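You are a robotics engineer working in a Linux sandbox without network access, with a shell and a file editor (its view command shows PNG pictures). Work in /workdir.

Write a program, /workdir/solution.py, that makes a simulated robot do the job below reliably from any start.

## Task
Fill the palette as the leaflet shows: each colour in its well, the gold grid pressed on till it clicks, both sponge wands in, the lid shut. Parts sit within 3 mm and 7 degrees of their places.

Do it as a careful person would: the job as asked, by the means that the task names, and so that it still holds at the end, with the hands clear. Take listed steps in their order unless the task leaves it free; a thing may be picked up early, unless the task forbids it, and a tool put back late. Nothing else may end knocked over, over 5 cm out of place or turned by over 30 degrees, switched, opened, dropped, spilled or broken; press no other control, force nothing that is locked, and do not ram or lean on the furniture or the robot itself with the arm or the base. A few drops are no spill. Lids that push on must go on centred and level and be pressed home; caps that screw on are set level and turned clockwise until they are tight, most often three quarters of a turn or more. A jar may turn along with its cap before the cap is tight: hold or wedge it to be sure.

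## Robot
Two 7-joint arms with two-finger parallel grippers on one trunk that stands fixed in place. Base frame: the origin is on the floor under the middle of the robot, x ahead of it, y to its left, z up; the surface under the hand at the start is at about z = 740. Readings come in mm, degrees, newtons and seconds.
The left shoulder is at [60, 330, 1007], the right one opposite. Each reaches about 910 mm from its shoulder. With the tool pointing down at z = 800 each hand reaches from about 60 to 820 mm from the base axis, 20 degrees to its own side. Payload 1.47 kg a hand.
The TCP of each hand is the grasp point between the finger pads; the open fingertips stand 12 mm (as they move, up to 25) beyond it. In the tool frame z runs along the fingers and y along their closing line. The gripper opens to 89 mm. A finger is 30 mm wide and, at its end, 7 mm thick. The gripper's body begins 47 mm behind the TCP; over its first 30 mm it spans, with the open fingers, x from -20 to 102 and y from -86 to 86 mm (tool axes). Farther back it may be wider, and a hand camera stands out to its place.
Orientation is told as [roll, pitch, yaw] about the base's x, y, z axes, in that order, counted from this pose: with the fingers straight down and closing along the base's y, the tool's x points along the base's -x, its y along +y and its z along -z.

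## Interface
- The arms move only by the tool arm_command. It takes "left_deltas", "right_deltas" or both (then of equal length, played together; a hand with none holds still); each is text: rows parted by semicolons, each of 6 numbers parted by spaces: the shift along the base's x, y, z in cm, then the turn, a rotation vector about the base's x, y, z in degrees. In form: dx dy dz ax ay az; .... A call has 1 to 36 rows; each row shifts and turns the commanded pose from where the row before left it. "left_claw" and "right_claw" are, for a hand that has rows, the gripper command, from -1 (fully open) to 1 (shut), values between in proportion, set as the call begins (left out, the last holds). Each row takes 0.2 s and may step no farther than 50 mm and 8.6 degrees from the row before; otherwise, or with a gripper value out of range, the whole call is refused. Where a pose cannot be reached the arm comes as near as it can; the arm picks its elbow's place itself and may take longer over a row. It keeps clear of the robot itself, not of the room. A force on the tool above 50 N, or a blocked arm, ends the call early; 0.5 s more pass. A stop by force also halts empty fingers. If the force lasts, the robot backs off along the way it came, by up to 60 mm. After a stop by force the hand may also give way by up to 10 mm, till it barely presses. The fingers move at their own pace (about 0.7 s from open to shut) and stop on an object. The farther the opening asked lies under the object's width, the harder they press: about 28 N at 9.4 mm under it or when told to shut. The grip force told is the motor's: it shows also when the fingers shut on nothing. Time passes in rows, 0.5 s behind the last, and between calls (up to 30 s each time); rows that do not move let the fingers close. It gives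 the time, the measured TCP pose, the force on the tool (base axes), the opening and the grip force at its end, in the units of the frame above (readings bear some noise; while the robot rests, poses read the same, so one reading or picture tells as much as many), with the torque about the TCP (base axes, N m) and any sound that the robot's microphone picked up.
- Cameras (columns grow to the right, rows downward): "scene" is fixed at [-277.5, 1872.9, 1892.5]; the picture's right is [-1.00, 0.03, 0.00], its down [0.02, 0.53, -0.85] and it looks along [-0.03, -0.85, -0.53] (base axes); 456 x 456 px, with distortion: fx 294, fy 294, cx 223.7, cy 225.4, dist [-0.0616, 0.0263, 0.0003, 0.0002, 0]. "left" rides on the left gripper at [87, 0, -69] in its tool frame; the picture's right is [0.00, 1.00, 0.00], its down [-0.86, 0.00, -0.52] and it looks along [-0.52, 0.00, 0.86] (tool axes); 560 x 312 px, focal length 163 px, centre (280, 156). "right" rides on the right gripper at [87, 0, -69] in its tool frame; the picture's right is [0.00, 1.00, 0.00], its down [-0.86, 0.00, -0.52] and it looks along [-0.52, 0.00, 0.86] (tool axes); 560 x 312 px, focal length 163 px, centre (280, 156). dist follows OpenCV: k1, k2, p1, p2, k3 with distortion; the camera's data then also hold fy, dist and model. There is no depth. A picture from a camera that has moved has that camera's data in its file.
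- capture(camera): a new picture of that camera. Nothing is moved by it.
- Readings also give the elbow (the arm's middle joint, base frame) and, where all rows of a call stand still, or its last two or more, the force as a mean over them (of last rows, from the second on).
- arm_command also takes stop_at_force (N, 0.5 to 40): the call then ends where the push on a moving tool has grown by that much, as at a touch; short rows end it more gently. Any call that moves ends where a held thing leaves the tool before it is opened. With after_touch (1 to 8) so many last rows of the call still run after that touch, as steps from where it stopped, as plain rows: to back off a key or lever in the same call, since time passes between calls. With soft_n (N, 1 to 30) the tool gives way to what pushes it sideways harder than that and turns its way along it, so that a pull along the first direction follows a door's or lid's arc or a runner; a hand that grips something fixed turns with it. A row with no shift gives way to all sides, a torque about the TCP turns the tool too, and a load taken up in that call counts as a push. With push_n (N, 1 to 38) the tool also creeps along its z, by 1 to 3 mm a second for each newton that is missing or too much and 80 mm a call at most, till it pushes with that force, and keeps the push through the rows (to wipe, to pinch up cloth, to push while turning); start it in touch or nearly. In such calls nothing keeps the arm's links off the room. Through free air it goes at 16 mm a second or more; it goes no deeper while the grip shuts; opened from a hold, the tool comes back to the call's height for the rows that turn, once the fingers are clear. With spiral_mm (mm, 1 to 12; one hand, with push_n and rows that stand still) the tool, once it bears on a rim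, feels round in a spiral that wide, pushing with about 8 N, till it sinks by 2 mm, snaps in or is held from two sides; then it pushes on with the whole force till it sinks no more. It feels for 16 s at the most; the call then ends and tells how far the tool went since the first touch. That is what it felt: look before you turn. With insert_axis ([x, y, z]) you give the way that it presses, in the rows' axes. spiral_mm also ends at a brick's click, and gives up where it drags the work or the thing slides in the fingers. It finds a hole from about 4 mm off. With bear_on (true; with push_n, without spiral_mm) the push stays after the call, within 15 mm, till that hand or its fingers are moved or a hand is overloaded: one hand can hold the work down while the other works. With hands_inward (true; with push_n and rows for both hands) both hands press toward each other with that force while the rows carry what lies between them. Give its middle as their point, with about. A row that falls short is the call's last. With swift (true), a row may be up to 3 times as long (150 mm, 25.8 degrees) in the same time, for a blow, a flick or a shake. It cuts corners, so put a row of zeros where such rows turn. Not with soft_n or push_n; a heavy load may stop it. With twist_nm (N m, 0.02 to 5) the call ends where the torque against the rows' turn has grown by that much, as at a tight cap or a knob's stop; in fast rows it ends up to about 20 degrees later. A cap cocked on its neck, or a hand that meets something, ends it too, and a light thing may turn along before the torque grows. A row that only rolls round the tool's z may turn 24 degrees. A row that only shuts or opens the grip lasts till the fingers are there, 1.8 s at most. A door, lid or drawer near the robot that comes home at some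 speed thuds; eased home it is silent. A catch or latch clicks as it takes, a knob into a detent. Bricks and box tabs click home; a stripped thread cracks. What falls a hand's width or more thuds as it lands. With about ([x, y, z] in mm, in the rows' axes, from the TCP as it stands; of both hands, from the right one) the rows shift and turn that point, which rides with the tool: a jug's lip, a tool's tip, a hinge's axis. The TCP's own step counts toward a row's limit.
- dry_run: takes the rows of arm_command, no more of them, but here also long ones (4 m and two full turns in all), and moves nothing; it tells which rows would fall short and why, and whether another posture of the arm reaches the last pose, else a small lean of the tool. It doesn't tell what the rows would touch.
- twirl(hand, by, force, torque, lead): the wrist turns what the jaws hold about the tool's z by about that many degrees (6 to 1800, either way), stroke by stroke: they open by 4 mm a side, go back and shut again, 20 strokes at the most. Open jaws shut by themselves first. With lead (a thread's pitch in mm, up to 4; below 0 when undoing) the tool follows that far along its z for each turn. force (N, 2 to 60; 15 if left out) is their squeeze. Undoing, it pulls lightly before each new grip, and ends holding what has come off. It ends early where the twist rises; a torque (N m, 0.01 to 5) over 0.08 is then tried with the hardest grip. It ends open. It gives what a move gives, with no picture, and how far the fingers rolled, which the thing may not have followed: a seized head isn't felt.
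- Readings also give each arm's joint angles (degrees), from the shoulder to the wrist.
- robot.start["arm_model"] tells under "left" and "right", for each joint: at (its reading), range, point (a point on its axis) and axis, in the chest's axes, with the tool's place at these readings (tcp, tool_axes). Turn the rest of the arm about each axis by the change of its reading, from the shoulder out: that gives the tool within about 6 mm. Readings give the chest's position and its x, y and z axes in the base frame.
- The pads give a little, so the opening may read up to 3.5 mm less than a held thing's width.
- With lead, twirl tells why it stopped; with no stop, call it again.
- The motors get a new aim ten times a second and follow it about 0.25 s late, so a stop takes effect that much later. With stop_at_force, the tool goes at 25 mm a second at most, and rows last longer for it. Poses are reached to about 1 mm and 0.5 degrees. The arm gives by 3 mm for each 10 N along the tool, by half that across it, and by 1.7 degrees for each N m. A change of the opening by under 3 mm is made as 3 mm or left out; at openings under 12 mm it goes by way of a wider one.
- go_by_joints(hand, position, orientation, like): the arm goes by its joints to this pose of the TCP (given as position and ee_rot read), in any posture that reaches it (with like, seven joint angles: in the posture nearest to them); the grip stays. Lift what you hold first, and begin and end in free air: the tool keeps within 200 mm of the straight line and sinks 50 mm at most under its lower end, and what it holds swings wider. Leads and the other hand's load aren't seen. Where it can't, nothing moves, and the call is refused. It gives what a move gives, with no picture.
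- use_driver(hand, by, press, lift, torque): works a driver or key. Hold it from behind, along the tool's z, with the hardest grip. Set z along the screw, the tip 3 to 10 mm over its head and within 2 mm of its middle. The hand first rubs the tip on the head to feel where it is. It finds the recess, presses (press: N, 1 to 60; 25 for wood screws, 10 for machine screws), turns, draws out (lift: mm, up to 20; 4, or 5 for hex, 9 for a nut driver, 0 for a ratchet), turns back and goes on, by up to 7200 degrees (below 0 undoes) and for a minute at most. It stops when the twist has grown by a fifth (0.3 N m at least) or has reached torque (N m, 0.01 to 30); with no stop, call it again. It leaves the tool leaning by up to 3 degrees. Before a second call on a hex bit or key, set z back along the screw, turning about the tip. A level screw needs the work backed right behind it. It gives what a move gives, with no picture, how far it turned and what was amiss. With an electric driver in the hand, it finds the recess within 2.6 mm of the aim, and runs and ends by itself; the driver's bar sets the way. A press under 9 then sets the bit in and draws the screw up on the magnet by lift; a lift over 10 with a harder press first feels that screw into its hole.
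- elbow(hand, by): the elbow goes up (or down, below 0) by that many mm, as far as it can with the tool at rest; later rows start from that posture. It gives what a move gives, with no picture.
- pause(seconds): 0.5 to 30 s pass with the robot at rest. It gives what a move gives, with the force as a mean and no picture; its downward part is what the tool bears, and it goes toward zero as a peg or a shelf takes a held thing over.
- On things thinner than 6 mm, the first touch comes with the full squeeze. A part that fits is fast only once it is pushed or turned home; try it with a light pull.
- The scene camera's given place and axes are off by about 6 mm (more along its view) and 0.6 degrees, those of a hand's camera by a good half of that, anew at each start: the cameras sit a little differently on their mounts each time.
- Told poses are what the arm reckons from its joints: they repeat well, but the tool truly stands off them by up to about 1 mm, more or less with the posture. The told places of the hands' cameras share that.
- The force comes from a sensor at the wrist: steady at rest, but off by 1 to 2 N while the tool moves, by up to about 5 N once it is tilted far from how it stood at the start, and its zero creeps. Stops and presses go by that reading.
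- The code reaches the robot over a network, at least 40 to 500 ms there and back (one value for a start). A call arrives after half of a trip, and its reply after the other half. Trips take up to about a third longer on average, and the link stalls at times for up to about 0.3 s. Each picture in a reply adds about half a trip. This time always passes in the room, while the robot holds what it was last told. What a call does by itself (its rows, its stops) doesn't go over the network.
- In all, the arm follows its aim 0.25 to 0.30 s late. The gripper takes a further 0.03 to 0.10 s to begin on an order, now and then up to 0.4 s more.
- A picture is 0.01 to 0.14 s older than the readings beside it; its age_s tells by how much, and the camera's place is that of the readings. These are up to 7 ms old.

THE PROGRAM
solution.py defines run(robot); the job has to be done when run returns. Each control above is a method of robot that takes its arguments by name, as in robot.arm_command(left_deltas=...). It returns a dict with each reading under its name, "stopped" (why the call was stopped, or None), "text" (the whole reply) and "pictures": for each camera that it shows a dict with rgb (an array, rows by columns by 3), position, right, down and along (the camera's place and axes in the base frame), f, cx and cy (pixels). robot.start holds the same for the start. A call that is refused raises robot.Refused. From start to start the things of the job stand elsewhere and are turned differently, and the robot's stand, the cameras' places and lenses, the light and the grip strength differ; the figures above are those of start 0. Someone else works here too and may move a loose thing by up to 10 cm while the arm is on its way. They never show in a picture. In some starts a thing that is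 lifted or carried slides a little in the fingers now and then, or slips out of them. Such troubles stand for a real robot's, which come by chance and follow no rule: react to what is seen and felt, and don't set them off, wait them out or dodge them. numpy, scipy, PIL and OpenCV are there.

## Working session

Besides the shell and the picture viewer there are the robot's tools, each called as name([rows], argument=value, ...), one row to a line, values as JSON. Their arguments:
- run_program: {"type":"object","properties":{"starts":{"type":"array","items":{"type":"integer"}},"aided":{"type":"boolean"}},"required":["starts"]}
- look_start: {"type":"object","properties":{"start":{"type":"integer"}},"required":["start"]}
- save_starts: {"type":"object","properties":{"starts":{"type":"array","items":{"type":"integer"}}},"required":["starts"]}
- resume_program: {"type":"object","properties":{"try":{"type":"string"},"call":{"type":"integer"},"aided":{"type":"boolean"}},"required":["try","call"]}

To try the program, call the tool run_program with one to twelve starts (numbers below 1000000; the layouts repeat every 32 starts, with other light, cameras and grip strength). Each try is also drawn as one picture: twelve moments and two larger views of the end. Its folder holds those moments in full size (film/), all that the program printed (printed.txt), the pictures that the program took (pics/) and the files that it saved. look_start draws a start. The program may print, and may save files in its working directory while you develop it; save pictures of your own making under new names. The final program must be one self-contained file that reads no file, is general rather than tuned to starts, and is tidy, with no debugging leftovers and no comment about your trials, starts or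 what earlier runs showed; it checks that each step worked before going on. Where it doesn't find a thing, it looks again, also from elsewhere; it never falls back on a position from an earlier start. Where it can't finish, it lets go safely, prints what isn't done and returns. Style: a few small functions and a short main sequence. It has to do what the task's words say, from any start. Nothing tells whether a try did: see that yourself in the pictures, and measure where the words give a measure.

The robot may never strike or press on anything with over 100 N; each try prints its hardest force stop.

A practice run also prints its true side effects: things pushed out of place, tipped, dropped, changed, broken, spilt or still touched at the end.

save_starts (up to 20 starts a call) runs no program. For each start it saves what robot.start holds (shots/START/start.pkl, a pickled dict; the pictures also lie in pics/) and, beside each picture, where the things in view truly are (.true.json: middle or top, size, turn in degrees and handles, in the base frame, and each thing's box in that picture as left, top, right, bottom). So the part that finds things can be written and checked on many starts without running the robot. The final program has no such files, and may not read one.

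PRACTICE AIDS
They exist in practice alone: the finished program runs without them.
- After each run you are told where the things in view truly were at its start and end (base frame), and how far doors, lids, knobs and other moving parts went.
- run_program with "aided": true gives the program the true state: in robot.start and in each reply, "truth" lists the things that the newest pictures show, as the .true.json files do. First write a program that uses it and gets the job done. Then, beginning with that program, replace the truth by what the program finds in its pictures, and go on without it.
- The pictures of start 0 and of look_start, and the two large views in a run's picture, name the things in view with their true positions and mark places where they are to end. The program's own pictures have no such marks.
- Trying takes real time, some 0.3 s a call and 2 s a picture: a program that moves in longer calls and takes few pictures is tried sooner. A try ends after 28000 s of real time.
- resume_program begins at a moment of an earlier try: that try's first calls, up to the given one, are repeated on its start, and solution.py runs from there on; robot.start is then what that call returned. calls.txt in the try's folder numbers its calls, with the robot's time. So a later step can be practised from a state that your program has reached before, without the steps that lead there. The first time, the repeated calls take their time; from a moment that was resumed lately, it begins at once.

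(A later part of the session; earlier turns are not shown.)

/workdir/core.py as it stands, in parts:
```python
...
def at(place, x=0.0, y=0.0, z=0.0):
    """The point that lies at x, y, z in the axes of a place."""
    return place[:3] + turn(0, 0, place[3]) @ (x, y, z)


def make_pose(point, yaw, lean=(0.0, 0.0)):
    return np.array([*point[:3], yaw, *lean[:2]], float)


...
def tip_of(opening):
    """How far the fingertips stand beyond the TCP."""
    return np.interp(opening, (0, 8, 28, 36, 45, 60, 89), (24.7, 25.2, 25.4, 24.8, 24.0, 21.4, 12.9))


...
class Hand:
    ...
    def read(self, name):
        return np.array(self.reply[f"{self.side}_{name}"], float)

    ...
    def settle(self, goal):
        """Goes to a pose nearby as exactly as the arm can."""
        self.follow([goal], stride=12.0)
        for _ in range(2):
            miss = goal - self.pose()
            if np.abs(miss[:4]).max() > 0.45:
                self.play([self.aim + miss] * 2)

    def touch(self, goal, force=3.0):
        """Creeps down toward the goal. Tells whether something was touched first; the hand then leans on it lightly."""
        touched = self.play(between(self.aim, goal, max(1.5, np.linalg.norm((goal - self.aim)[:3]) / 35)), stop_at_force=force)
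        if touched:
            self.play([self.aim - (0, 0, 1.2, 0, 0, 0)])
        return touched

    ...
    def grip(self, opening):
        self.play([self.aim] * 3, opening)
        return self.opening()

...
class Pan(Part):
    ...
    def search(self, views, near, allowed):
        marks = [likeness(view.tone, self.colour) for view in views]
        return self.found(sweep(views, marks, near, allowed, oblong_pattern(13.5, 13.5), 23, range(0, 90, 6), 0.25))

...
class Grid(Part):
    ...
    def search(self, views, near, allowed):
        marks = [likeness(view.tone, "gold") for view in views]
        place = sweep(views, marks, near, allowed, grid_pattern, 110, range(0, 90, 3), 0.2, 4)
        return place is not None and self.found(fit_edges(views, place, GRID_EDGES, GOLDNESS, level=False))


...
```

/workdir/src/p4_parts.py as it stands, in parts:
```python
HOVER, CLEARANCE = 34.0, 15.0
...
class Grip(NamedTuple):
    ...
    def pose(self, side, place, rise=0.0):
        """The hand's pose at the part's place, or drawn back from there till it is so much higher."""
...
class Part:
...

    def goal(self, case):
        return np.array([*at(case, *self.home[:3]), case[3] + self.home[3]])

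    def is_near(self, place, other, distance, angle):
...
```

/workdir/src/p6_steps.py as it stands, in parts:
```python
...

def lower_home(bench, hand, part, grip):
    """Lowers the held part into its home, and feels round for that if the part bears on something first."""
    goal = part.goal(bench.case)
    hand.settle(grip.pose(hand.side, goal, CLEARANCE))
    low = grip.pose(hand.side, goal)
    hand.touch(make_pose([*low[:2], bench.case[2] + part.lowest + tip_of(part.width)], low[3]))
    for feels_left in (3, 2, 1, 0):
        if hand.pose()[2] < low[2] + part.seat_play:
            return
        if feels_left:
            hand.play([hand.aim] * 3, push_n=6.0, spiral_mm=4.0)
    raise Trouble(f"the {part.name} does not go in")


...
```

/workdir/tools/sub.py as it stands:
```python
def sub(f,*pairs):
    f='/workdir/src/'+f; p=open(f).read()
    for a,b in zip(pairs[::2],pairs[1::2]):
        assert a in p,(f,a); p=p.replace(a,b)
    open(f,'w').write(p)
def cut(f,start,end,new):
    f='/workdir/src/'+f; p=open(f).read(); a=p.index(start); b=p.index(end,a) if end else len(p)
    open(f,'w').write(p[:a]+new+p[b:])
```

View /workdir/view/a.png

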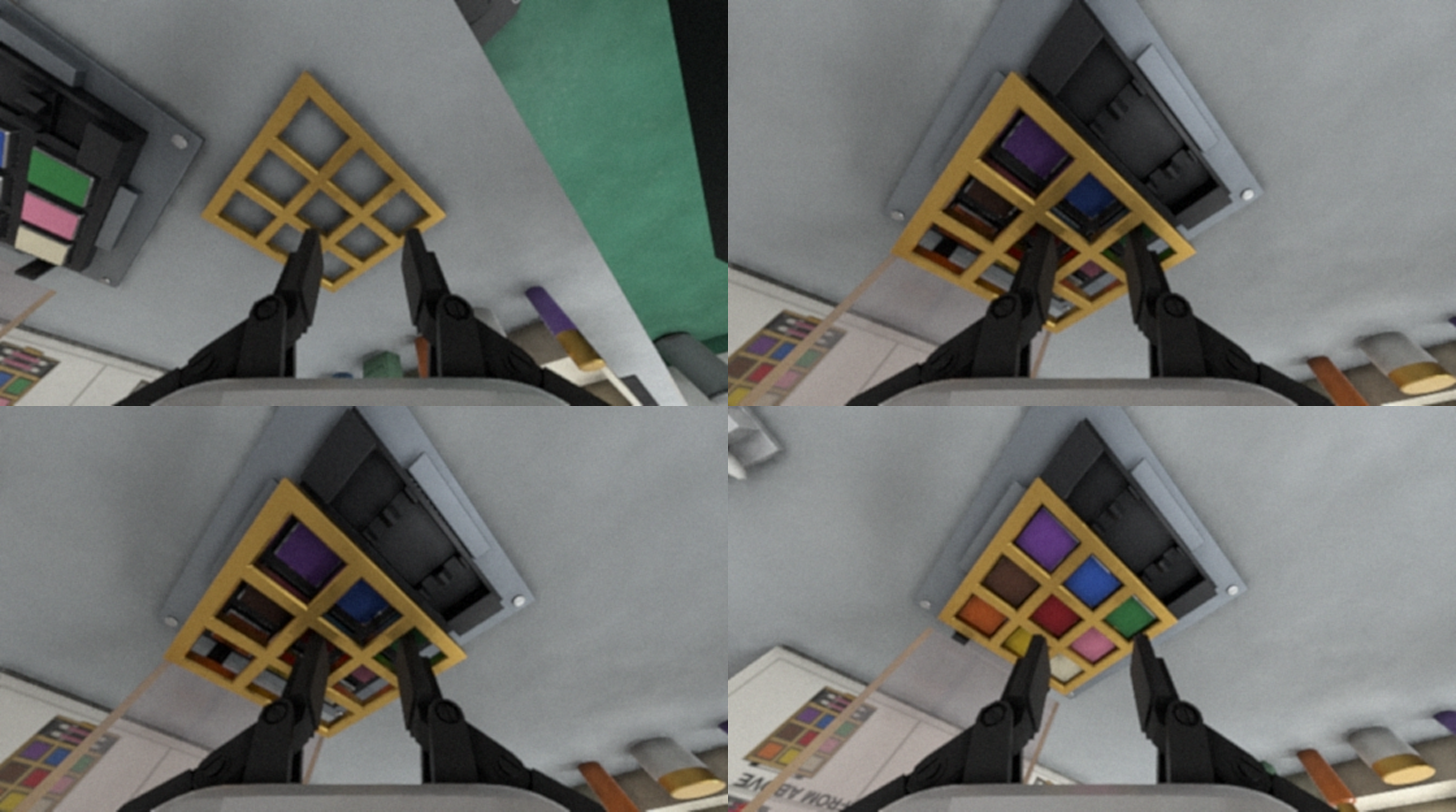

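```bash
cd /workdir && cat > tools/gridlog.py <<'EOF'
import sys,glob,re; sys.path[:0]=['/workdir/tools']
import numpy as np
for f in sorted(g for a in sys.argv[1:] for g in glob.glob(f'/workdir/runs/{a}/trace.txt')):
    T=open(f).read().split('\n')
    for i,l in enumerate(T):
        if l.startswith('# > lower_home') and 'gold' in l:
            az=float(re.search(r'G\(\[.*?, .*?, (.*?)\]',l)[1]); out=[]
            for m in T[i+1:i+14]:
                if m.startswith('#'): out.append(m[:14]); break
                if 'saf=' in m or 'mm=4' in m:
                    P=re.findall(r'\[(.*?)\]',m); p=eval(P[0]); r=eval(P[1]); out.append(f'{"T" if "saf" in m else "S"}{p[2]-761-az:+.1f}({p[0]:.1f},{p[1]:.1f}|{r[0]:.0f},{r[1]:.0f})')
            print(f.split('/')[3],l.split()[4],*out)
EOF
python tools/gridlog.py '02[0-6]*'
```

```text
020_start0 left T+6.4(615.0,-50.3|0,-0) S-0.1(617.8,-50.4|-0,-0) # < lower_home
020_start27 left T+6.3(514.9,-87.6|0,0) S-0.3(516.3,-87.9|-0,0) # < lower_home
022_start2 right T+6.0(616.7,-88.4|-0,-0) S+0.5(617.3,-90.1|-1,-1) # < lower_home
022_start22 right T+5.7(516.8,-49.9|0,-0) S+0.7(517.0,-51.6|-0,0) # < lower_home
022_start4 left T-0.1(566.8,-138.9|-0,-0) # < lower_home
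022_start8 right T+6.6(515.7,-89.6|0,-0) S-0.2(516.6,-89.1|0,-0) # < lower_home
023_start101 left T-0.1(616.2,-50.5|-0,0) # < lower_home
023_start105 left T+11.2(617.5,-90.5|-0,0) S-0.3(617.2,-89.5|0,-1) # < lower_home
023_start106 left T+6.9(514.3,-139.8|0,0) S+2.0(515.9,-139.7|-2,-1) # < lower_home
023_start113 right T+0.6(567.6,-138.5|-0,-0) # < lower_home
023_start117 left T+10.9(519.1,-51.4|1,0) S+1.0(516.5,-50.5|-1,-1) # < lower_home
023_start120 right T+10.3(518.3,-89.0|-0,0) S-0.1(517.5,-88.5|1,-0) # < lower_home
023_start122 left T+6.7(615.4,-50.0|0,0) S+1.3(616.2,-47.8|-2,0) # < lower_home
023_start124 right T+11.8(617.7,-139.0|-0,0) S+0.4(616.7,-138.7|0,0) # < lower_home
023_start125 right T+5.8(566.3,-88.6|0,0) S+0.0(566.5,-87.7|-0,-0) # < lower_home
023_start127 left T+6.3(616.3,-87.5|0,-0) S+0.8(617.1,-88.2|0,1) # < lower_home
023_start99 right T+6.5(566.9,-87.4|-0,0) S+0.5(567.8,-88.1|0,-0) # < lower_home
024_start1 left T+11.2(568.0,-101.8|-0,0) S-0.2(567.2,-100.6|-0,-0) # < lower_home
024_start2 left T+7.0(615.7,-49.7|0,-0) S+1.3(617.0,-49.9|1,-0) # < lower_home
026_start10 left T+11.8(518.5,-100.8|-0,-0) S+5.4(517.0,-101.2|-3,-2) S+4.0(514.1,-97.2|-5,-3) S+2.0(516.0,-98.2|-3,-2) # PRINT the go
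026_start10 left T+11.4(517.9,-100.5|-0,-0) S+5.3(517.3,-102.1|-2,-2) S+3.1(514.4,-98.2|-4,-3) S+2.2(513.7,-98.3|-4,-3) # PRINT the go
026_start10 left T+11.5(518.3,-100.4|-0,0) S+5.3(516.9,-100.8|-2,-2) S+3.5(513.9,-99.6|-4,-4) S+3.2(515.8,-98.4|-4,-3) # PRINT the go
026_start10 left T+11.6(517.9,-100.4|-0,-0) S+3.9(516.3,-100.8|-2,-2) S+1.2(515.0,-100.3|-2,-1) # < lower_home
026_start12 right T+0.5(566.3,-136.3|0,0) # < lower_home
026_start13 left T+6.5(515.7,-49.4|0,0) S+2.0(516.8,-45.4|-4,2) S+1.4(516.9,-49.9|-3,2) # < lower_home
026_start14 right T-0.2(517.3,-89.0|-0,0) # < lower_home
026_start16 right T+0.7(516.3,-50.2|0,-0) # < lower_home
026_start9 left T+0.3(617.1,-50.9|0,0) # < lower_home
```

```bash
cd /workdir && cat tools/drops.py; python tools/drops.py '02[0-6]*' 2>&1 | cut -c1-200 | tail -50
```

```text
import sys,glob; sys.path[:0]=['/workdir/tools']
from rec import load
import numpy as np,re
for run in sorted(glob.glob('/workdir/runs/'+sys.argv[1])):
    try: L=load(run+'/log.pkl')
    except FileNotFoundError: continue
    T=open(run+'/trace.txt').read().split('\n')
    for n,(k,a,r) in enumerate(L):
        if r.get('stopped') and 'left the tool' in r['stopped']:
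            h='left' if 'left_deltas' in a else 'right'
            i=next(i for i,l in enumerate(T) if l.startswith(f'{n} '))
            name=next(re.match(r'# > take \. (.*)@',l)[1] for l in T[i::-1] if l.startswith('# > take'))
            key={'pan':name.split()[0]+' col','grid':'gold grid','wand':'sponge'}[name.split()[1]]
            p=np.array(r[h+'_position']); out=None
            for k2,a2,r2 in L[n+1:n+40]:
                c=[t for t in r2.get('truth',[]) if t['name'].startswith(key)]
                if c:
                    t=min(c,key=lambda t:np.linalg.norm(np.array(t['centre'])-p)); out=(t['centre'],t.get('yaw'),t.get('tilt'),t.get('size')); break
            print(run[-12:],n,name,'hand',p.round(),'->',out)
s/020_start2 180 purple pan hand [ 595. -134.  809.] -> ([619.0, -178.0, 744.0], -178.0, 180, [28.0, 28.0, 8.0])
/020_start22 49 yellow pan hand [ 542. -347.  804.] -> ([560.0, -331.0, 744.0], 134.0, 180, [28.0, 28.0, 8.0])
/020_start27 203 gold grid hand [592. 173. 772.] -> ([615.0, 187.0, 744.0], -103.0, 0, [122.0, 122.0, 8.0])
s/022_start2 249 gold grid hand [616.  71. 813.] -> ([639.0, 87.0, 744.0], 0.0, 0, [122.0, 122.0, 8.0])
/022_start22 58 yellow pan hand [ 554. -236.  805.] -> ([550.0, -293.0, 744.0], 143.0, 0, [28.0, 28.0, 8.0])
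s/022_start4 142 red pan hand [ 583. -127.  808.] -> ([578.0, -157.0, 755.0], 150.0, 0, [28.0, 28.0, 8.0])
s/022_start8 107 orange pan hand [ 542. -155.  806.] -> ([528.0, -175.0, 744.0], -141.0, 0, [28.0, 28.0, 8.0])
s/022_start8 220 green pan hand [ 536. -206.  804.] -> ([550.0, -262.0, 744.0], 47.0, 0, [28.0, 28.0, 8.0])
s/022_start8 279 purple pan hand [359. 236. 804.] -> ([360.0, 233.0, 744.0], 3.0, 0, [28.0, 28.0, 8.0])
023_start116 41 green pan hand [695.  65. 880.] -> ([710.0, 62.0, 752.0], -153.0, 0, [28.0, 28.0, 8.0])
023_start120 44 cream pan hand [687.  14. 801.] -> ([689.0, 15.0, 744.0], -27.0, 0, [28.0, 28.0, 8.0])
023_start120 66 cream pan hand [605.  62. 802.] -> ([634.0, 45.0, 744.0], 17.0, 0, [28.0, 28.0, 8.0])
023_start125 284 gold grid hand [553.  45. 813.] -> ([561.0, 124.0, 744.0], -77.0, 0, [122.0, 122.0, 8.0])
s/024_start2 39 cream pan hand [532. -78. 804.] -> ([480.0, -94.0, 744.0], 0.0, 0, [28.0, 28.0, 8.0])
s/024_start2 185 red pan hand [690. 128. 840.] -> ([768.0, 112.0, 744.0], -157.0, 0, [28.0, 28.0, 8.0])
s/024_start2 239 red pan hand [636. -68. 791.] -> ([642.0, -68.0, 754.0], 98.0, 9, [28.0, 28.0, 8.0])
s/024_start2 600 gold grid hand [584.  80. 818.] -> ([634.0, 121.0, 744.0], 1.0, 0, [122.0, 122.0, 8.0])
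/024_start22 37 cream pan hand [ 454. -243.  804.] -> ([425.0, -294.0, 744.0], 49.0, 0, [28.0, 28.0, 8.0])
/024_start22 143 yellow pan hand [596. 132. 777.] -> ([596.0, 136.0, 748.0], 96.0, 20, [28.0, 28.0, 8.0])
/024_start22 163 yellow pan hand [596. 136. 774.] -> ([595.0, 142.0, 744.0], 100.0, 0, [28.0, 28.0, 8.0])
s/024_start4 297 brown pan hand [ 512. -120.  801.] -> ([508.0, -124.0, 752.0], 180.0, 180, [28.0, 28.0, 8.0])
s/024_start4 339 brown pan hand [ 505. -124.  799.] -> ([509.0, -124.0, 752.0], -180.0, 180, [28.0, 28.0, 8.0])
s/024_start4 384 brown pan hand [ 506. -122.  794.] -> ([509.0, -124.0, 752.0], -180.0, 180, [28.0, 28.0, 8.0])
s/024_start4 426 brown pan hand [ 506. -123.  798.] -> ([509.0, -124.0, 752.0], -180.0, 180, [28.0, 28.0, 8.0])
s/024_start4 509 brown pan hand [ 506. -109.  805.] -> ([508.0, -111.0, 776.0], 179.0, 178, [28.0, 28.0, 8.0])
/026_start16 121 pink pan hand [ 445. -178.  810.] -> ([416.0, -131.0, 747.0], 145.0, 9, [28.0, 28.0, 8.0])
/026_start16 237 brown pan hand [ 535. -108.  810.] -> ([551.0, -129.0, 757.0], -97.0, 164, [28.0, 28.0, 8.0])
```

```bash
cd /workdir && python - <<'EOF'
import sys; sys.path[:0]=['/workdir/tools']
from sub import sub,cut
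cut('p6_steps.py','def lower_home','    for feels_left','''def lower_home(bench, hand, part, grip):
    """Lowers the held part into its home, and feels round for that if the part bears on something first.

    A grid that comes down on the lid's hinge is lifted and set a little farther from it.
    """
    for back in (0.0, 1.2, 2.4):
        goal = part.goal(bench.case, back)
        hand.settle(grip.pose(hand.side, goal, CLEARANCE))
        low = grip.pose(hand.side, goal)
        hand.touch(make_pose([*low[:2], bench.case[2] + part.lowest + tip_of(part.width)], low[3]))
        if part is not bench.grid or hand.pose()[2] < low[2] + 9:
            break
''')
sub('p4_parts.py','''    def goal(self, case):
        return np.array([*at(case, *self.home[:3]), case[3] + self.home[3]])
''','''    def goal(self, case, back=0.0):
        x, y, z, yaw = self.home
        return np.array([*at(case, x - back, y, z), case[3] + yaw])
''')
EOF
python tools/dv.py; cp tools/devsol.py solution.py
```

```text
(no output)
```

run_program(starts=[18,19,20,23,24,30,31,32,33,34,38,39], aided=true)

```text
start 18: the program ran to its end; ended at 538 s after 309 calls; force stops 0; side effects: none; picture: runs/027_start18/film.png
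truly, at the start (base frame, mm): cream colour pan middle [521.0, -255.0, 744.0], turned -43.0 degrees; yellow colour pan middle [443.0, -307.0, 744.0], turned 84.0 degrees; orange colour pan middle [458.0, -387.0, 744.0], turned 144.0 degrees; pink colour pan middle [409.0, 120.0, 744.0], turned 15.0 degrees; red colour pan middle [705.0, -71.0, 744.0], turned 14.0 degrees; brown colour pan middle [330.0, -16.0, 744.0], turned 87.0 degrees; green colour pan middle [390.0, -365.0, 744.0], turned 103.0 degrees; blue colour pan middle [345.0, -99.0, 744.0], turned -114.0 degrees; purple colour pan middle [481.0, 78.0, 744.0], turned -160.0 degrees; sponge wand middle [603.0, -313.0, 755.0], turned -157.0 degrees; sponge wand middle [644.0, -296.0, 755.0], turned -157.0 degrees; gold grid middle [613.0, 160.0, 744.0], turned 55.0 degrees; palette lid middle [631.0, -70.0, 839.0], turned to 112.0 degrees (shut 0.0, open 112.0); palette case middle [522.0, -70.0, 754.0], turned -90.0 degrees; serum bottle middle [476.0, 300.0, 778.0], turned -84.0 degrees; cream jar middle [411.0, 300.0, 760.0], turned -84.0 degrees
truly, at the end (base frame, mm): cream colour pan middle [575.0, -31.0, 752.0], turned 0.0 degrees; yellow colour pan middle [575.0, -69.0, 752.0], turned -179.0 degrees; orange colour pan middle [575.0, -107.0, 752.0], turned -180.0 degrees; pink colour pan middle [537.0, -32.0, 752.0], turned 0.0 degrees; red colour pan middle [537.0, -69.0, 752.0], turned 90.0 degrees; brown colour pan middle [536.0, -107.0, 752.0], turned 90.0 degrees; green colour pan middle [499.0, -31.0, 752.0], turned -180.0 degrees; blue colour pan middle [499.0, -69.0, 752.0], turned -90.0 degrees; purple colour pan middle [498.0, -107.0, 752.0], turned 180.0 degrees; sponge wand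 middle [451.0, -69.0, 754.0], turned -180.0 degrees; sponge wand middle [466.0, -70.0, 754.0], turned -180.0 degrees; gold grid middle [537.0, -69.0, 756.0], turned 90.0 degrees; palette lid middle [519.0, -69.0, 762.0], turned to -0.0 degrees (shut 0.0, open 112.0); palette case middle [523.0, -69.0, 754.0], turned -90.0 degrees; balm stick middle [346.0, 300.0, 771.0], turned -84.0 degrees; gift tray middle [476.0, 460.0, 758.0], turned -90.0 degrees
truly, parts that move: palette lid turns from 0 (shut) to 112 (open) degrees: 112 at the start, 0 to 112 on the way, -0 at the end

start 19: the program ran to its end; ended at 626 s after 332 calls; force stops 0; side effects: none; picture: runs/027_start19/film.png
truly, at the start (base frame, mm): cream colour pan middle [636.0, -192.0, 744.0], turned -51.0 degrees; yellow colour pan middle [491.0, -218.0, 744.0], turned 81.0 degrees; orange colour pan middle [385.0, -305.0, 744.0], turned 35.0 degrees; pink colour pan middle [357.0, 16.0, 744.0], turned 151.0 degrees; red colour pan middle [363.0, -78.0, 744.0], turned -38.0 degrees; brown colour pan middle [401.0, 146.0, 744.0], turned -167.0 degrees; green colour pan middle [362.0, -247.0, 744.0], turned 89.0 degrees; blue colour pan middle [689.0, 52.0, 744.0], turned 92.0 degrees; purple colour pan middle [411.0, 200.0, 744.0], turned -163.0 degrees; sponge wand middle [590.0, -272.0, 755.0], turned 154.0 degrees; sponge wand middle [630.0, -291.0, 755.0], turned 154.0 degrees; gold grid middle [621.0, 169.0, 744.0], turned 32.0 degrees; palette lid middle [631.0, -70.0, 839.0], turned to 112.0 degrees (shut 0.0, open 112.0); palette case middle [522.0, -70.0, 754.0], turned -90.0 degrees; serum bottle middle [476.0, 300.0, 778.0], turned -84.0 degrees; cream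 jar middle [411.0, 300.0, 760.0], turned -84.0 degrees
truly, at the end (base frame, mm): cream colour pan middle [575.0, -31.0, 752.0], turned -90.0 degrees; yellow colour pan middle [575.0, -69.0, 752.0], turned 90.0 degrees; orange colour pan middle [575.0, -107.0, 752.0], turned 90.0 degrees; pink colour pan middle [536.0, -31.0, 752.0], turned -180.0 degrees; red colour pan middle [536.0, -69.0, 752.0], turned 0.0 degrees; brown colour pan middle [537.0, -107.0, 752.0], turned -90.0 degrees; green colour pan middle [499.0, -32.0, 752.0], turned 90.0 degrees; blue colour pan middle [499.0, -69.0, 752.0], turned -90.0 degrees; purple colour pan middle [499.0, -107.0, 752.0], turned 90.0 degrees; sponge wand middle [451.0, -69.0, 754.0], turned -180.0 degrees; sponge wand middle [467.0, -69.0, 754.0], turned -180.0 degrees; gold grid middle [537.0, -69.0, 756.0], turned 0.0 degrees; palette lid middle [519.0, -69.0, 762.0], turned to -0.0 degrees (shut 0.0, open 112.0); palette case middle [523.0, -69.0, 754.0], turned -90.0 degrees; applicator rest middle [610.0, -282.0, 748.0], turned -116.0 degrees; balm stick middle [346.0, 300.0, 771.0], turned -84.0 degrees
truly, parts that move: palette lid turns from 0 (shut) to 112 (open) degrees: 112 at the start, -0 to 112 on the way, -0 at the end
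[182] the left hand was stopped in row 22 (left hand): the held thing left the tool

start 20: the program ran to its end; ended at 644 s after 349 calls; force stops 0; side effects: none; picture: runs/027_start20/film.png
truly, at the start (base frame, mm): cream colour pan middle [550.0, 175.0, 744.0], turned -145.0 degrees; yellow colour pan middle [402.0, -163.0, 744.0], turned -160.0 degrees; orange colour pan middle [444.0, 106.0, 744.0], turned -26.0 degrees; pink colour pan middle [565.0, 66.0, 744.0], turned 157.0 degrees; red colour pan middle [403.0, -258.0, 744.0], turned -56.0 degrees; brown colour pan middle [668.0, 199.0, 744.0], turned -88.0 degrees; green colour pan middle [774.0, -112.0, 744.0], turned -175.0 degrees; blue colour pan middle [589.0, -253.0, 744.0], turned 83.0 degrees; purple colour pan middle [394.0, -11.0, 744.0], turned 74.0 degrees; sponge wand middle [657.0, -337.0, 755.0], turned 146.0 degrees; sponge wand middle [694.0, -362.0, 755.0], turned 146.0 degrees; gold grid middle [688.0, 73.0, 744.0], turned 85.0 degrees; balm stick middle [396.0, 250.0, 771.0], turned -84.0 degrees; cream jar middle [461.0, 250.0, 760.0], turned -84.0 degrees; serum bottle middle [526.0, 250.0, 778.0], turned -84.0 degrees; soap carton middle [596.0, 250.0, 765.0], turned -84.0 degrees
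truly, at the end (base frame, mm): cream colour pan middle [624.0, -81.0, 752.0], turned 90.0 degrees; yellow colour pan middle [624.0, -120.0, 752.0], turned -90.0 degrees; orange colour pan middle [624.0, -158.0, 752.0], turned 0.0 degrees; pink colour pan middle [587.0, -81.0, 752.0], turned -180.0 degrees; red colour pan middle [586.0, -119.0, 752.0], turned 0.0 degrees; brown colour pan middle [586.0, -158.0, 752.0], turned -90.0 degrees; green colour pan middle [549.0, -82.0, 752.0], turned 90.0 degrees; blue colour pan middle [549.0, -120.0, 752.0], turned 90.0 degrees; purple colour pan middle [548.0, -157.0, 752.0], turned 90.0 degrees; sponge wand middle [501.0, -121.0, 754.0], turned 0.0 degrees; sponge wand middle [516.0, -121.0, 754.0], turned -180.0 degrees; gold grid middle [587.0, -120.0, 756.0], turned 90.0 degrees; palette lid middle [569.0, -120.0, 762.0], turned to -0.0 degrees (shut 0.0, open 112.0); palette case middle [573.0, -120.0, 754.0], turned -90.0 degrees; applicator rest middle [677.0, -351.0, 748.0], turned -124.0 degrees; leaflet middle [919.0, -121.0, 873.0], turned -91.0 degrees
truly, parts that move: palette lid turns from 0 (shut) to 112 (open) degrees: 112 at the start, -0 to 112 on the way, -0 at the end
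[62] the cream pan has moved in the fingers

start 23: the program ran to its end; ended at 617 s after 321 calls; force stops 0; side effects: none; picture: runs/027_start23/film.png
truly, at the start (base frame, mm): cream colour pan middle [425.0, 76.0, 744.0], turned 49.0 degrees; yellow colour pan middle [439.0, -21.0, 744.0], turned -113.0 degrees; orange colour pan middle [408.0, -246.0, 744.0], turned -61.0 degrees; pink colour pan middle [543.0, -243.0, 744.0], turned -62.0 degrees; red colour pan middle [580.0, -300.0, 744.0], turned 18.0 degrees; brown colour pan middle [713.0, -7.0, 744.0], turned -2.0 degrees; green colour pan middle [776.0, -256.0, 744.0], turned -135.0 degrees; blue colour pan middle [488.0, -80.0, 744.0], turned -46.0 degrees; purple colour pan middle [461.0, -181.0, 744.0], turned 57.0 degrees; sponge wand middle [663.0, -331.0, 755.0], turned -175.0 degrees; sponge wand middle [707.0, -328.0, 755.0], turned -175.0 degrees; gold grid middle [576.0, 69.0, 744.0], turned 87.0 degrees; applicator rest middle [684.0, -330.0, 748.0], turned -85.0 degrees; balm stick middle [446.0, 250.0, 771.0], turned -84.0 degrees; cream jar middle [511.0, 250.0, 760.0], turned -84.0 degrees; serum bottle middle [576.0, 250.0, 778.0], turned -84.0 degrees
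truly, at the end (base frame, mm): cream colour pan middle [675.0, -81.0, 752.0], turned 91.0 degrees; yellow colour pan middle [675.0, -120.0, 752.0], turned -90.0 degrees; orange colour pan middle [675.0, -158.0, 752.0], turned 0.0 degrees; pink colour pan middle [637.0, -81.0, 752.0], turned 0.0 degrees; red colour pan middle [637.0, -119.0, 752.0], turned 90.0 degrees; brown colour pan middle [637.0, -158.0, 752.0], turned 0.0 degrees; green colour pan middle [598.0, -81.0, 752.0], turned 0.0 degrees; blue colour pan middle [599.0, -120.0, 752.0], turned 0.0 degrees; purple colour pan middle [599.0, -158.0, 752.0], turned 90.0 degrees; sponge wand middle [551.0, -119.0, 754.0], turned 180.0 degrees; sponge wand middle [566.0, -120.0, 754.0], turned 180.0 degrees; gold grid middle [637.0, -119.0, 756.0], turned 90.0 degrees; palette lid middle [619.0, -119.0, 762.0], turned to -0.0 degrees (shut 0.0, open 112.0); palette case middle [623.0, -119.0, 754.0], turned -90.0 degrees; leaflet middle [915.0, -123.0, 873.0], turned -88.0 degrees; applicator rest middle [686.0, -330.0, 748.0], turned -85.0 degrees
truly, parts that move: palette lid turns from 0 (shut) to 112 (open) degrees: 112 at the start, -0 to 112 on the way, -0 at the end
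[262] the gold grid does not sit right

start 24: the program ran to its end; ended at 729 s after 344 calls; force stops 0; side effects: none; picture: runs/027_start24/film.png
truly, at the start (base frame, mm): cream colour pan middle [687.0, 16.0, 744.0], turned -27.0 degrees; yellow colour pan middle [406.0, 98.0, 744.0], turned 91.0 degrees; orange colour pan middle [664.0, -157.0, 744.0], turned -150.0 degrees; pink colour pan middle [370.0, -89.0, 744.0], turned 104.0 degrees; red colour pan middle [401.0, 33.0, 744.0], turned 162.0 degrees; brown colour pan middle [394.0, 155.0, 744.0], turned -117.0 degrees; green colour pan middle [562.0, -267.0, 744.0], turned 175.0 degrees; blue colour pan middle [679.0, 131.0, 744.0], turned -120.0 degrees; purple colour pan middle [440.0, 239.0, 744.0], turned 42.0 degrees; sponge wand middle [450.0, -272.0, 755.0], turned 141.0 degrees; sponge wand middle [484.0, -300.0, 755.0], turned 141.0 degrees; gold grid middle [563.0, 159.0, 744.0], turned 6.0 degrees; applicator rest middle [467.0, -285.0, 748.0], turned -129.0 degrees; palette lid middle [631.0, -70.0, 839.0], turned to 112.0 degrees (shut 0.0, open 112.0); serum bottle middle [476.0, 300.0, 778.0], turned -84.0 degrees; palette case middle [522.0, -70.0, 754.0], turned -90.0 degrees
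truly, at the end (base frame, mm): cream colour pan middle [574.0, -31.0, 752.0], turned 0.0 degrees; yellow colour pan middle [574.0, -69.0, 752.0], turned 90.0 degrees; orange colour pan middle [575.0, -108.0, 752.0], turned -90.0 degrees; pink colour pan middle [536.0, -31.0, 752.0], turned 90.0 degrees; red colour pan middle [537.0, -69.0, 752.0], turned -180.0 degrees; brown colour pan middle [537.0, -108.0, 752.0], turned -90.0 degrees; green colour pan middle [499.0, -31.0, 752.0], turned -180.0 degrees; blue colour pan middle [498.0, -70.0, 752.0], turned -180.0 degrees; purple colour pan middle [498.0, -108.0, 752.0], turned 0.0 degrees; sponge wand middle [466.0, -71.0, 754.0], turned -180.0 degrees; sponge wand middle [451.0, -70.0, 754.0], turned 0.0 degrees; gold grid middle [537.0, -69.0, 756.0], turned 0.0 degrees; palette lid middle [519.0, -69.0, 762.0], turned to -0.0 degrees (shut 0.0, open 112.0); palette case middle [523.0, -69.0, 754.0], turned -90.0 degrees; balm stick middle [346.0, 300.0, 771.0], turned -84.0 degrees; applicator rest middle [469.0, -287.0, 748.0], turned -129.0 degrees
truly, parts that move: palette lid turns from 0 (shut) to 112 (open) degrees: 112 at the start, -0 to 112 on the way, -0 at the end

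start 30: the program ran to its end; ended at 608 s after 329 calls; force stops 0; side effects: none; picture: runs/027_start30/film.png
truly, at the start (base frame, mm): cream colour pan middle [494.0, 126.0, 744.0], turned 78.0 degrees; yellow colour pan middle [462.0, -209.0, 744.0], turned -114.0 degrees; orange colour pan middle [718.0, -205.0, 744.0], turned 106.0 degrees; pink colour pan middle [490.0, 76.0, 744.0], turned -85.0 degrees; red colour pan middle [491.0, -311.0, 744.0], turned 131.0 degrees; brown colour pan middle [381.0, 78.0, 744.0], turned -3.0 degrees; green colour pan middle [582.0, -349.0, 744.0], turned 20.0 degrees; blue colour pan middle [660.0, -92.0, 744.0], turned 178.0 degrees; purple colour pan middle [447.0, 219.0, 744.0], turned 42.0 degrees; sponge wand middle [597.0, -258.0, 755.0], turned 171.0 degrees; sponge wand middle [640.0, -265.0, 755.0], turned 171.0 degrees; gold grid middle [668.0, 150.0, 744.0], turned -15.0 degrees; palette lid middle [631.0, -70.0, 839.0], turned to 112.0 degrees (shut 0.0, open 112.0); applicator rest middle [618.0, -261.0, 748.0], turned -99.0 degrees; palette case middle [522.0, -70.0, 754.0], turned -90.0 degrees; serum bottle middle [476.0, 300.0, 778.0], turned -84.0 degrees
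truly, at the end (base frame, mm): cream colour pan middle [574.0, -32.0, 752.0], turned 180.0 degrees; yellow colour pan middle [575.0, -69.0, 752.0], turned -90.0 degrees; orange colour pan middle [575.0, -107.0, 752.0], turned -179.0 degrees; pink colour pan middle [537.0, -31.0, 752.0], turned -90.0 degrees; red colour pan middle [536.0, -69.0, 752.0], turned 180.0 degrees; brown colour pan middle [536.0, -107.0, 752.0], turned 1.0 degrees; green colour pan middle [499.0, -31.0, 752.0], turned 90.0 degrees; blue colour pan middle [499.0, -69.0, 752.0], turned -180.0 degrees; purple colour pan middle [499.0, -107.0, 752.0], turned -90.0 degrees; sponge wand middle [451.0, -69.0, 754.0], turned -180.0 degrees; sponge wand middle [466.0, -70.0, 754.0], turned -180.0 degrees; gold grid middle [537.0, -69.0, 756.0], turned 0.0 degrees; palette lid middle [519.0, -69.0, 762.0], turned to -0.0 degrees (shut 0.0, open 112.0); palette case middle [523.0, -69.0, 754.0], turned -90.0 degrees; applicator rest middle [618.0, -261.0, 748.0], turned -99.0 degrees; balm stick middle [346.0, 300.0, 771.0], turned -84.0 degrees
truly, parts that move: palette lid turns from 0 (shut) to 112 (open) degrees: 112 at the start, -0 to 112 on the way, -0 at the end
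[222] the purple pan has moved in the fingers

start 31: the program ran to its end; ended at 495 s after 306 calls; force stops 0; side effects: none; picture: runs/027_start31/film.png
truly, at the start (base frame, mm): cream colour pan middle [455.0, 242.0, 744.0], turned -53.0 degrees; yellow colour pan middle [637.0, -193.0, 744.0], turned -42.0 degrees; orange colour pan middle [472.0, -214.0, 744.0], turned -135.0 degrees; pink colour pan middle [684.0, 90.0, 744.0], turned -128.0 degrees; red colour pan middle [582.0, -194.0, 744.0], turned -101.0 degrees; brown colour pan middle [532.0, 117.0, 744.0], turned 50.0 degrees; green colour pan middle [563.0, -333.0, 744.0], turned -111.0 degrees; blue colour pan middle [544.0, 177.0, 744.0], turned 98.0 degrees; purple colour pan middle [587.0, 109.0, 744.0], turned 153.0 degrees; sponge wand middle [647.0, -307.0, 755.0], turned 153.0 degrees; sponge wand middle [686.0, -327.0, 755.0], turned 153.0 degrees; gold grid middle [715.0, 204.0, 744.0], turned 91.0 degrees; balm stick middle [446.0, 300.0, 771.0], turned -84.0 degrees; cream jar middle [511.0, 300.0, 760.0], turned -84.0 degrees; serum bottle middle [576.0, 300.0, 778.0], turned -84.0 degrees; soap carton middle [646.0, 300.0, 765.0], turned -84.0 degrees
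truly, at the end (base frame, mm): cream colour pan middle [674.0, -31.0, 752.0], turned -90.0 degrees; yellow colour pan middle [674.0, -69.0, 752.0], turned 0.0 degrees; orange colour pan middle [675.0, -107.0, 752.0], turned -91.0 degrees; pink colour pan middle [637.0, -31.0, 752.0], turned -180.0 degrees; red colour pan middle [637.0, -69.0, 752.0], turned 0.0 degrees; brown colour pan middle [637.0, -108.0, 752.0], turned 92.0 degrees; green colour pan middle [599.0, -31.0, 752.0], turned -91.0 degrees; blue colour pan middle [599.0, -69.0, 752.0], turned 90.0 degrees; purple colour pan middle [599.0, -108.0, 752.0], turned 90.0 degrees; sponge wand middle [551.0, -70.0, 754.0], turned -180.0 degrees; sponge wand middle [566.0, -69.0, 754.0], turned -180.0 degrees; gold grid middle [637.0, -69.0, 756.0], turned 90.0 degrees; palette lid middle [619.0, -70.0, 762.0], turned to -0.0 degrees (shut 0.0, open 112.0); palette case middle [623.0, -70.0, 754.0], turned -90.0 degrees; leaflet middle [868.0, -117.0, 873.0], turned -92.0 degrees; balm stick middle [446.0, 300.0, 771.0], turned -84.0 degrees
truly, parts that move: palette lid turns from 0 (shut) to 112 (open) degrees: 112 at the start, 0 to 112 on the way, -0 at the end

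start 32: the program ran to its end; ended at 568 s after 337 calls; force stops 0; side effects: none; picture: runs/027_start32/film.png
truly, at the start (base frame, mm): cream colour pan middle [543.0, -204.0, 744.0], turned 132.0 degrees; yellow colour pan middle [450.0, -238.0, 744.0], turned -135.0 degrees; orange colour pan middle [579.0, -284.0, 744.0], turned 174.0 degrees; pink colour pan middle [484.0, -108.0, 744.0], turned -43.0 degrees; red colour pan middle [608.0, -224.0, 744.0], turned -74.0 degrees; brown colour pan middle [707.0, 44.0, 744.0], turned 72.0 degrees; green colour pan middle [475.0, 21.0, 744.0], turned 121.0 degrees; blue colour pan middle [461.0, 182.0, 744.0], turned 26.0 degrees; purple colour pan middle [778.0, -110.0, 744.0], turned -31.0 degrees; sponge wand middle [677.0, -263.0, 755.0], turned 164.0 degrees; sponge wand middle [720.0, -275.0, 755.0], turned 164.0 degrees; gold grid middle [657.0, 173.0, 744.0], turned 132.0 degrees; palette case middle [622.0, -70.0, 754.0], turned -90.0 degrees; balm stick middle [446.0, 300.0, 771.0], turned -84.0 degrees; palette lid middle [731.0, -70.0, 839.0], turned to 112.0 degrees (shut 0.0, open 112.0); cream jar middle [511.0, 300.0, 760.0], turned -84.0 degrees
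truly, at the end (base frame, mm): cream colour pan middle [675.0, -31.0, 752.0], turned -180.0 degrees; yellow colour pan middle [675.0, -69.0, 752.0], turned -90.0 degrees; orange colour pan middle [675.0, -107.0, 752.0], turned -90.0 degrees; pink colour pan middle [637.0, -31.0, 752.0], turned 0.0 degrees; red colour pan middle [637.0, -69.0, 752.0], turned 0.0 degrees; brown colour pan middle [637.0, -107.0, 752.0], turned 180.0 degrees; green colour pan middle [599.0, -31.0, 752.0], turned -180.0 degrees; blue colour pan middle [599.0, -69.0, 752.0], turned 0.0 degrees; purple colour pan middle [599.0, -107.0, 752.0], turned -91.0 degrees; sponge wand middle [551.0, -70.0, 754.0], turned 0.0 degrees; sponge wand middle [567.0, -70.0, 754.0], turned -180.0 degrees; gold grid middle [637.0, -69.0, 756.0], turned 90.0 degrees; palette lid middle [619.0, -69.0, 762.0], turned to -0.0 degrees (shut 0.0, open 112.0); palette case middle [623.0, -69.0, 754.0], turned -90.0 degrees; applicator rest middle [698.0, -269.0, 748.0], turned -106.0 degrees; leaflet middle [939.0, -109.0, 873.0], turned -90.0 degrees
truly, parts that move: palette lid turns from 0 (shut) to 112 (open) degrees: 112 at the start, -0 to 112 on the way, -0 at the end

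start 33: the program ran to its end; ended at 751 s after 405 calls; force stops 0; side effects: none; picture: runs/027_start33/film.png
truly, at the start (base frame, mm): cream colour pan middle [493.0, 14.0, 744.0], turned -87.0 degrees; yellow colour pan middle [645.0, -289.0, 744.0], turned 35.0 degrees; orange colour pan middle [628.0, -401.0, 744.0], turned -3.0 degrees; pink colour pan middle [409.0, 33.0, 744.0], turned -93.0 degrees; red colour pan middle [384.0, -47.0, 744.0], turned 28.0 degrees; brown colour pan middle [440.0, 133.0, 744.0], turned -131.0 degrees; green colour pan middle [392.0, -366.0, 744.0], turned -16.0 degrees; blue colour pan middle [543.0, 153.0, 744.0], turned 144.0 degrees; purple colour pan middle [416.0, -171.0, 744.0], turned 66.0 degrees; sponge wand middle [494.0, -336.0, 755.0], turned -149.0 degrees; sponge wand middle [531.0, -313.0, 755.0], turned -149.0 degrees; gold grid middle [687.0, 108.0, 744.0], turned 90.0 degrees; applicator rest middle [512.0, -325.0, 748.0], turned -59.0 degrees; balm stick middle [396.0, 250.0, 771.0], turned -84.0 degrees; cream jar middle [461.0, 250.0, 760.0], turned -84.0 degrees; serum bottle middle [526.0, 250.0, 778.0], turned -84.0 degrees
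truly, at the end (base frame, mm): cream colour pan middle [624.0, -81.0, 752.0], turned -90.0 degrees; yellow colour pan middle [624.0, -119.0, 752.0], turned 90.0 degrees; orange colour pan middle [624.0, -157.0, 752.0], turned 90.0 degrees; pink colour pan middle [586.0, -81.0, 752.0], turned -91.0 degrees; red colour pan middle [586.0, -119.0, 752.0], turned 91.0 degrees; brown colour pan middle [586.0, -157.0, 752.0], turned -89.0 degrees; green colour pan middle [548.0, -81.0, 752.0], turned 0.0 degrees; blue colour pan middle [548.0, -119.0, 752.0], turned -179.0 degrees; purple colour pan middle [548.0, -157.0, 752.0], turned 90.0 degrees; sponge wand middle [501.0, -120.0, 754.0], turned -180.0 degrees; sponge wand middle [517.0, -120.0, 754.0], turned -180.0 degrees; gold grid middle [587.0, -119.0, 756.0], turned 90.0 degrees; palette lid middle [569.0, -119.0, 762.0], turned to -0.0 degrees (shut 0.0, open 112.0); palette case middle [573.0, -119.0, 754.0], turned -90.0 degrees; applicator rest middle [512.0, -325.0, 748.0], turned -59.0 degrees; leaflet middle [880.0, -199.0, 873.0], turned -89.0 degrees
truly, parts that move: palette lid turns from 0 (shut) to 112 (open) degrees: 112 at the start, 0 to 112 on the way, -0 at the end
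[176] the fingers can't get down to the blue pan
[259] the left hand was stopped in row 13 (left hand): the held thing left the tool
[279] the left hand was stopped in row 5 (left hand): the held thing left the tool
[320] the gold grid does not go in

start 34: the program ran to its end; ended at 516 s after 324 calls; force stops 0; side effects: none; picture: runs/027_start34/film.png
truly, at the start (base frame, mm): cream colour pan middle [441.0, -109.0, 744.0], turned 0.0 degrees; yellow colour pan middle [544.0, -263.0, 744.0], turned 105.0 degrees; orange colour pan middle [535.0, -196.0, 744.0], turned -105.0 degrees; pink colour pan middle [571.0, 74.0, 744.0], turned 47.0 degrees; red colour pan middle [543.0, -361.0, 744.0], turned -39.0 degrees; brown colour pan middle [442.0, 84.0, 744.0], turned 43.0 degrees; green colour pan middle [609.0, -367.0, 744.0], turned -25.0 degrees; blue colour pan middle [465.0, -221.0, 744.0], turned -178.0 degrees; purple colour pan middle [733.0, -181.0, 744.0], turned -96.0 degrees; sponge wand middle [652.0, -278.0, 755.0], turned -176.0 degrees; sponge wand middle [696.0, -275.0, 755.0], turned -176.0 degrees; gold grid middle [716.0, 192.0, 744.0], turned 7.0 degrees; palette case middle [622.0, -70.0, 754.0], turned -90.0 degrees; palette lid middle [731.0, -70.0, 839.0], turned to 112.0 degrees (shut 0.0, open 112.0); balm stick middle [446.0, 300.0, 771.0], turned -84.0 degrees; cream jar middle [511.0, 300.0, 760.0], turned -84.0 degrees
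truly, at the end (base frame, mm): cream colour pan middle [675.0, -31.0, 752.0], turned 0.0 degrees; yellow colour pan middle [674.0, -70.0, 752.0], turned 180.0 degrees; orange colour pan middle [674.0, -107.0, 752.0], turned -90.0 degrees; pink colour pan middle [637.0, -32.0, 752.0], turned 90.0 degrees; red colour pan middle [636.0, -69.0, 752.0], turned 0.0 degrees; brown colour pan middle [637.0, -107.0, 752.0], turned 90.0 degrees; green colour pan middle [598.0, -31.0, 752.0], turned 0.0 degrees; blue colour pan middle [599.0, -70.0, 752.0], turned 180.0 degrees; purple colour pan middle [598.0, -107.0, 752.0], turned 0.0 degrees; sponge wand middle [551.0, -71.0, 754.0], turned 0.0 degrees; sponge wand middle [566.0, -70.0, 754.0], turned 180.0 degrees; gold grid middle [637.0, -69.0, 756.0], turned 0.0 degrees; palette lid middle [619.0, -69.0, 762.0], turned to -0.0 degrees (shut 0.0, open 112.0); palette case middle [623.0, -69.0, 754.0], turned -90.0 degrees; applicator rest middle [673.0, -276.0, 748.0], turned -86.0 degrees; leaflet middle [948.0, -46.0, 873.0], turned -88.0 degrees
truly, parts that move: palette lid turns from 0 (shut) to 112 (open) degrees: 112 at the start, -0 to 112 on the way, -0 at the end
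[205] the right hand was stopped in row 4 (right hand): the held thing left the tool

start 38: the program ran to its end; ended at 540 s after 315 calls; force stops 0; side effects: none; picture: runs/027_start38/film.png
truly, at the start (base frame, mm): cream colour pan middle [474.0, 80.0, 744.0], turned -97.0 degrees; yellow colour pan middle [359.0, -300.0, 744.0], turned 109.0 degrees; orange colour pan middle [668.0, -111.0, 744.0], turned 38.0 degrees; pink colour pan middle [377.0, 0.0, 744.0], turned 83.0 degrees; red colour pan middle [606.0, -200.0, 744.0], turned -147.0 degrees; brown colour pan middle [382.0, -217.0, 744.0], turned -108.0 degrees; green colour pan middle [348.0, 149.0, 744.0], turned 40.0 degrees; blue colour pan middle [321.0, 64.0, 744.0], turned -71.0 degrees; purple colour pan middle [358.0, -107.0, 744.0], turned -32.0 degrees; sponge wand middle [536.0, -276.0, 755.0], turned 176.0 degrees; sponge wand middle [580.0, -279.0, 755.0], turned 176.0 degrees; gold grid middle [518.0, 199.0, 744.0], turned 177.0 degrees; palette lid middle [631.0, -70.0, 839.0], turned to 112.0 degrees (shut 0.0, open 112.0); applicator rest middle [557.0, -278.0, 748.0], turned -94.0 degrees; palette case middle [522.0, -70.0, 754.0], turned -90.0 degrees; serum bottle middle [476.0, 300.0, 778.0], turned -84.0 degrees
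truly, at the end (base frame, mm): cream colour pan middle [574.0, -31.0, 752.0], turned -90.0 degrees; yellow colour pan middle [574.0, -69.0, 752.0], turned -180.0 degrees; orange colour pan middle [575.0, -107.0, 752.0], turned -180.0 degrees; pink colour pan middle [537.0, -31.0, 752.0], turned 90.0 degrees; red colour pan middle [537.0, -69.0, 752.0], turned 0.0 degrees; brown colour pan middle [537.0, -108.0, 752.0], turned -90.0 degrees; green colour pan middle [498.0, -31.0, 752.0], turned 90.0 degrees; blue colour pan middle [498.0, -69.0, 752.0], turned -90.0 degrees; purple colour pan middle [498.0, -107.0, 752.0], turned 0.0 degrees; sponge wand middle [451.0, -70.0, 754.0], turned -180.0 degrees; sponge wand middle [466.0, -71.0, 754.0], turned 0.0 degrees; gold grid middle [536.0, -69.0, 756.0], turned -180.0 degrees; palette lid middle [519.0, -69.0, 762.0], turned to -0.0 degrees (shut 0.0, open 112.0); palette case middle [523.0, -69.0, 754.0], turned -90.0 degrees; applicator rest middle [557.0, -278.0, 748.0], turned -94.0 degrees; balm stick middle [346.0, 300.0, 771.0], turned -84.0 degrees
truly, parts that move: palette lid turns from 0 (shut) to 112 (open) degrees: 112 at the start, -0 to 112 on the way, -0 at the end

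start 39: the program ran to its end; ended at 616 s after 350 calls; force stops 0; side effects: none; picture: runs/027_start39/film.png
truly, at the start (base frame, mm): cream colour pan middle [686.0, -161.0, 744.0], turned 160.0 degrees; yellow colour pan middle [309.0, -149.0, 744.0], turned -66.0 degrees; orange colour pan middle [691.0, -434.0, 744.0], turned -23.0 degrees; pink colour pan middle [353.0, 64.0, 744.0], turned 167.0 degrees; red colour pan middle [678.0, -294.0, 744.0], turned 26.0 degrees; brown colour pan middle [510.0, -296.0, 744.0], turned -180.0 degrees; green colour pan middle [368.0, -193.0, 744.0], turned -22.0 degrees; blue colour pan middle [556.0, -50.0, 744.0], turned 173.0 degrees; purple colour pan middle [481.0, -351.0, 744.0], turned -54.0 degrees; sponge wand middle [563.0, -375.0, 755.0], turned -175.0 degrees; sponge wand middle [607.0, -371.0, 755.0], turned -175.0 degrees; gold grid middle [524.0, 63.0, 744.0], turned 159.0 degrees; serum bottle middle [476.0, 200.0, 778.0], turned -84.0 degrees; cream jar middle [411.0, 200.0, 760.0], turned -84.0 degrees; soap carton middle [546.0, 200.0, 765.0], turned -84.0 degrees; balm stick middle [346.0, 200.0, 771.0], turned -84.0 degrees
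truly, at the end (base frame, mm): cream colour pan middle [575.0, -131.0, 752.0], turned -90.0 degrees; yellow colour pan middle [574.0, -169.0, 752.0], turned 0.0 degrees; orange colour pan middle [575.0, -208.0, 752.0], turned 0.0 degrees; pink colour pan middle [537.0, -131.0, 752.0], turned 180.0 degrees; red colour pan middle [537.0, -169.0, 752.0], turned -91.0 degrees; brown colour pan middle [537.0, -208.0, 752.0], turned -90.0 degrees; green colour pan middle [499.0, -131.0, 752.0], turned 0.0 degrees; blue colour pan middle [499.0, -169.0, 752.0], turned -90.0 degrees; purple colour pan middle [499.0, -208.0, 752.0], turned 0.0 degrees; sponge wand middle [451.0, -169.0, 754.0], turned -180.0 degrees; sponge wand middle [466.0, -169.0, 754.0], turned -180.0 degrees; gold grid middle [537.0, -169.0, 756.0], turned -180.0 degrees; palette lid middle [519.0, -169.0, 762.0], turned to -0.0 degrees (shut 0.0, open 112.0); palette case middle [523.0, -169.0, 754.0], turned -90.0 degrees; applicator rest middle [585.0, -373.0, 748.0], turned -85.0 degrees; leaflet middle [839.0, -234.0, 873.0], turned -90.0 degrees
truly, parts that move: palette lid turns from 0 (shut) to 112 (open) degrees: 112 at the start, -0 to 112 on the way, -0 at the end
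[193] the green pan does not sit right
```

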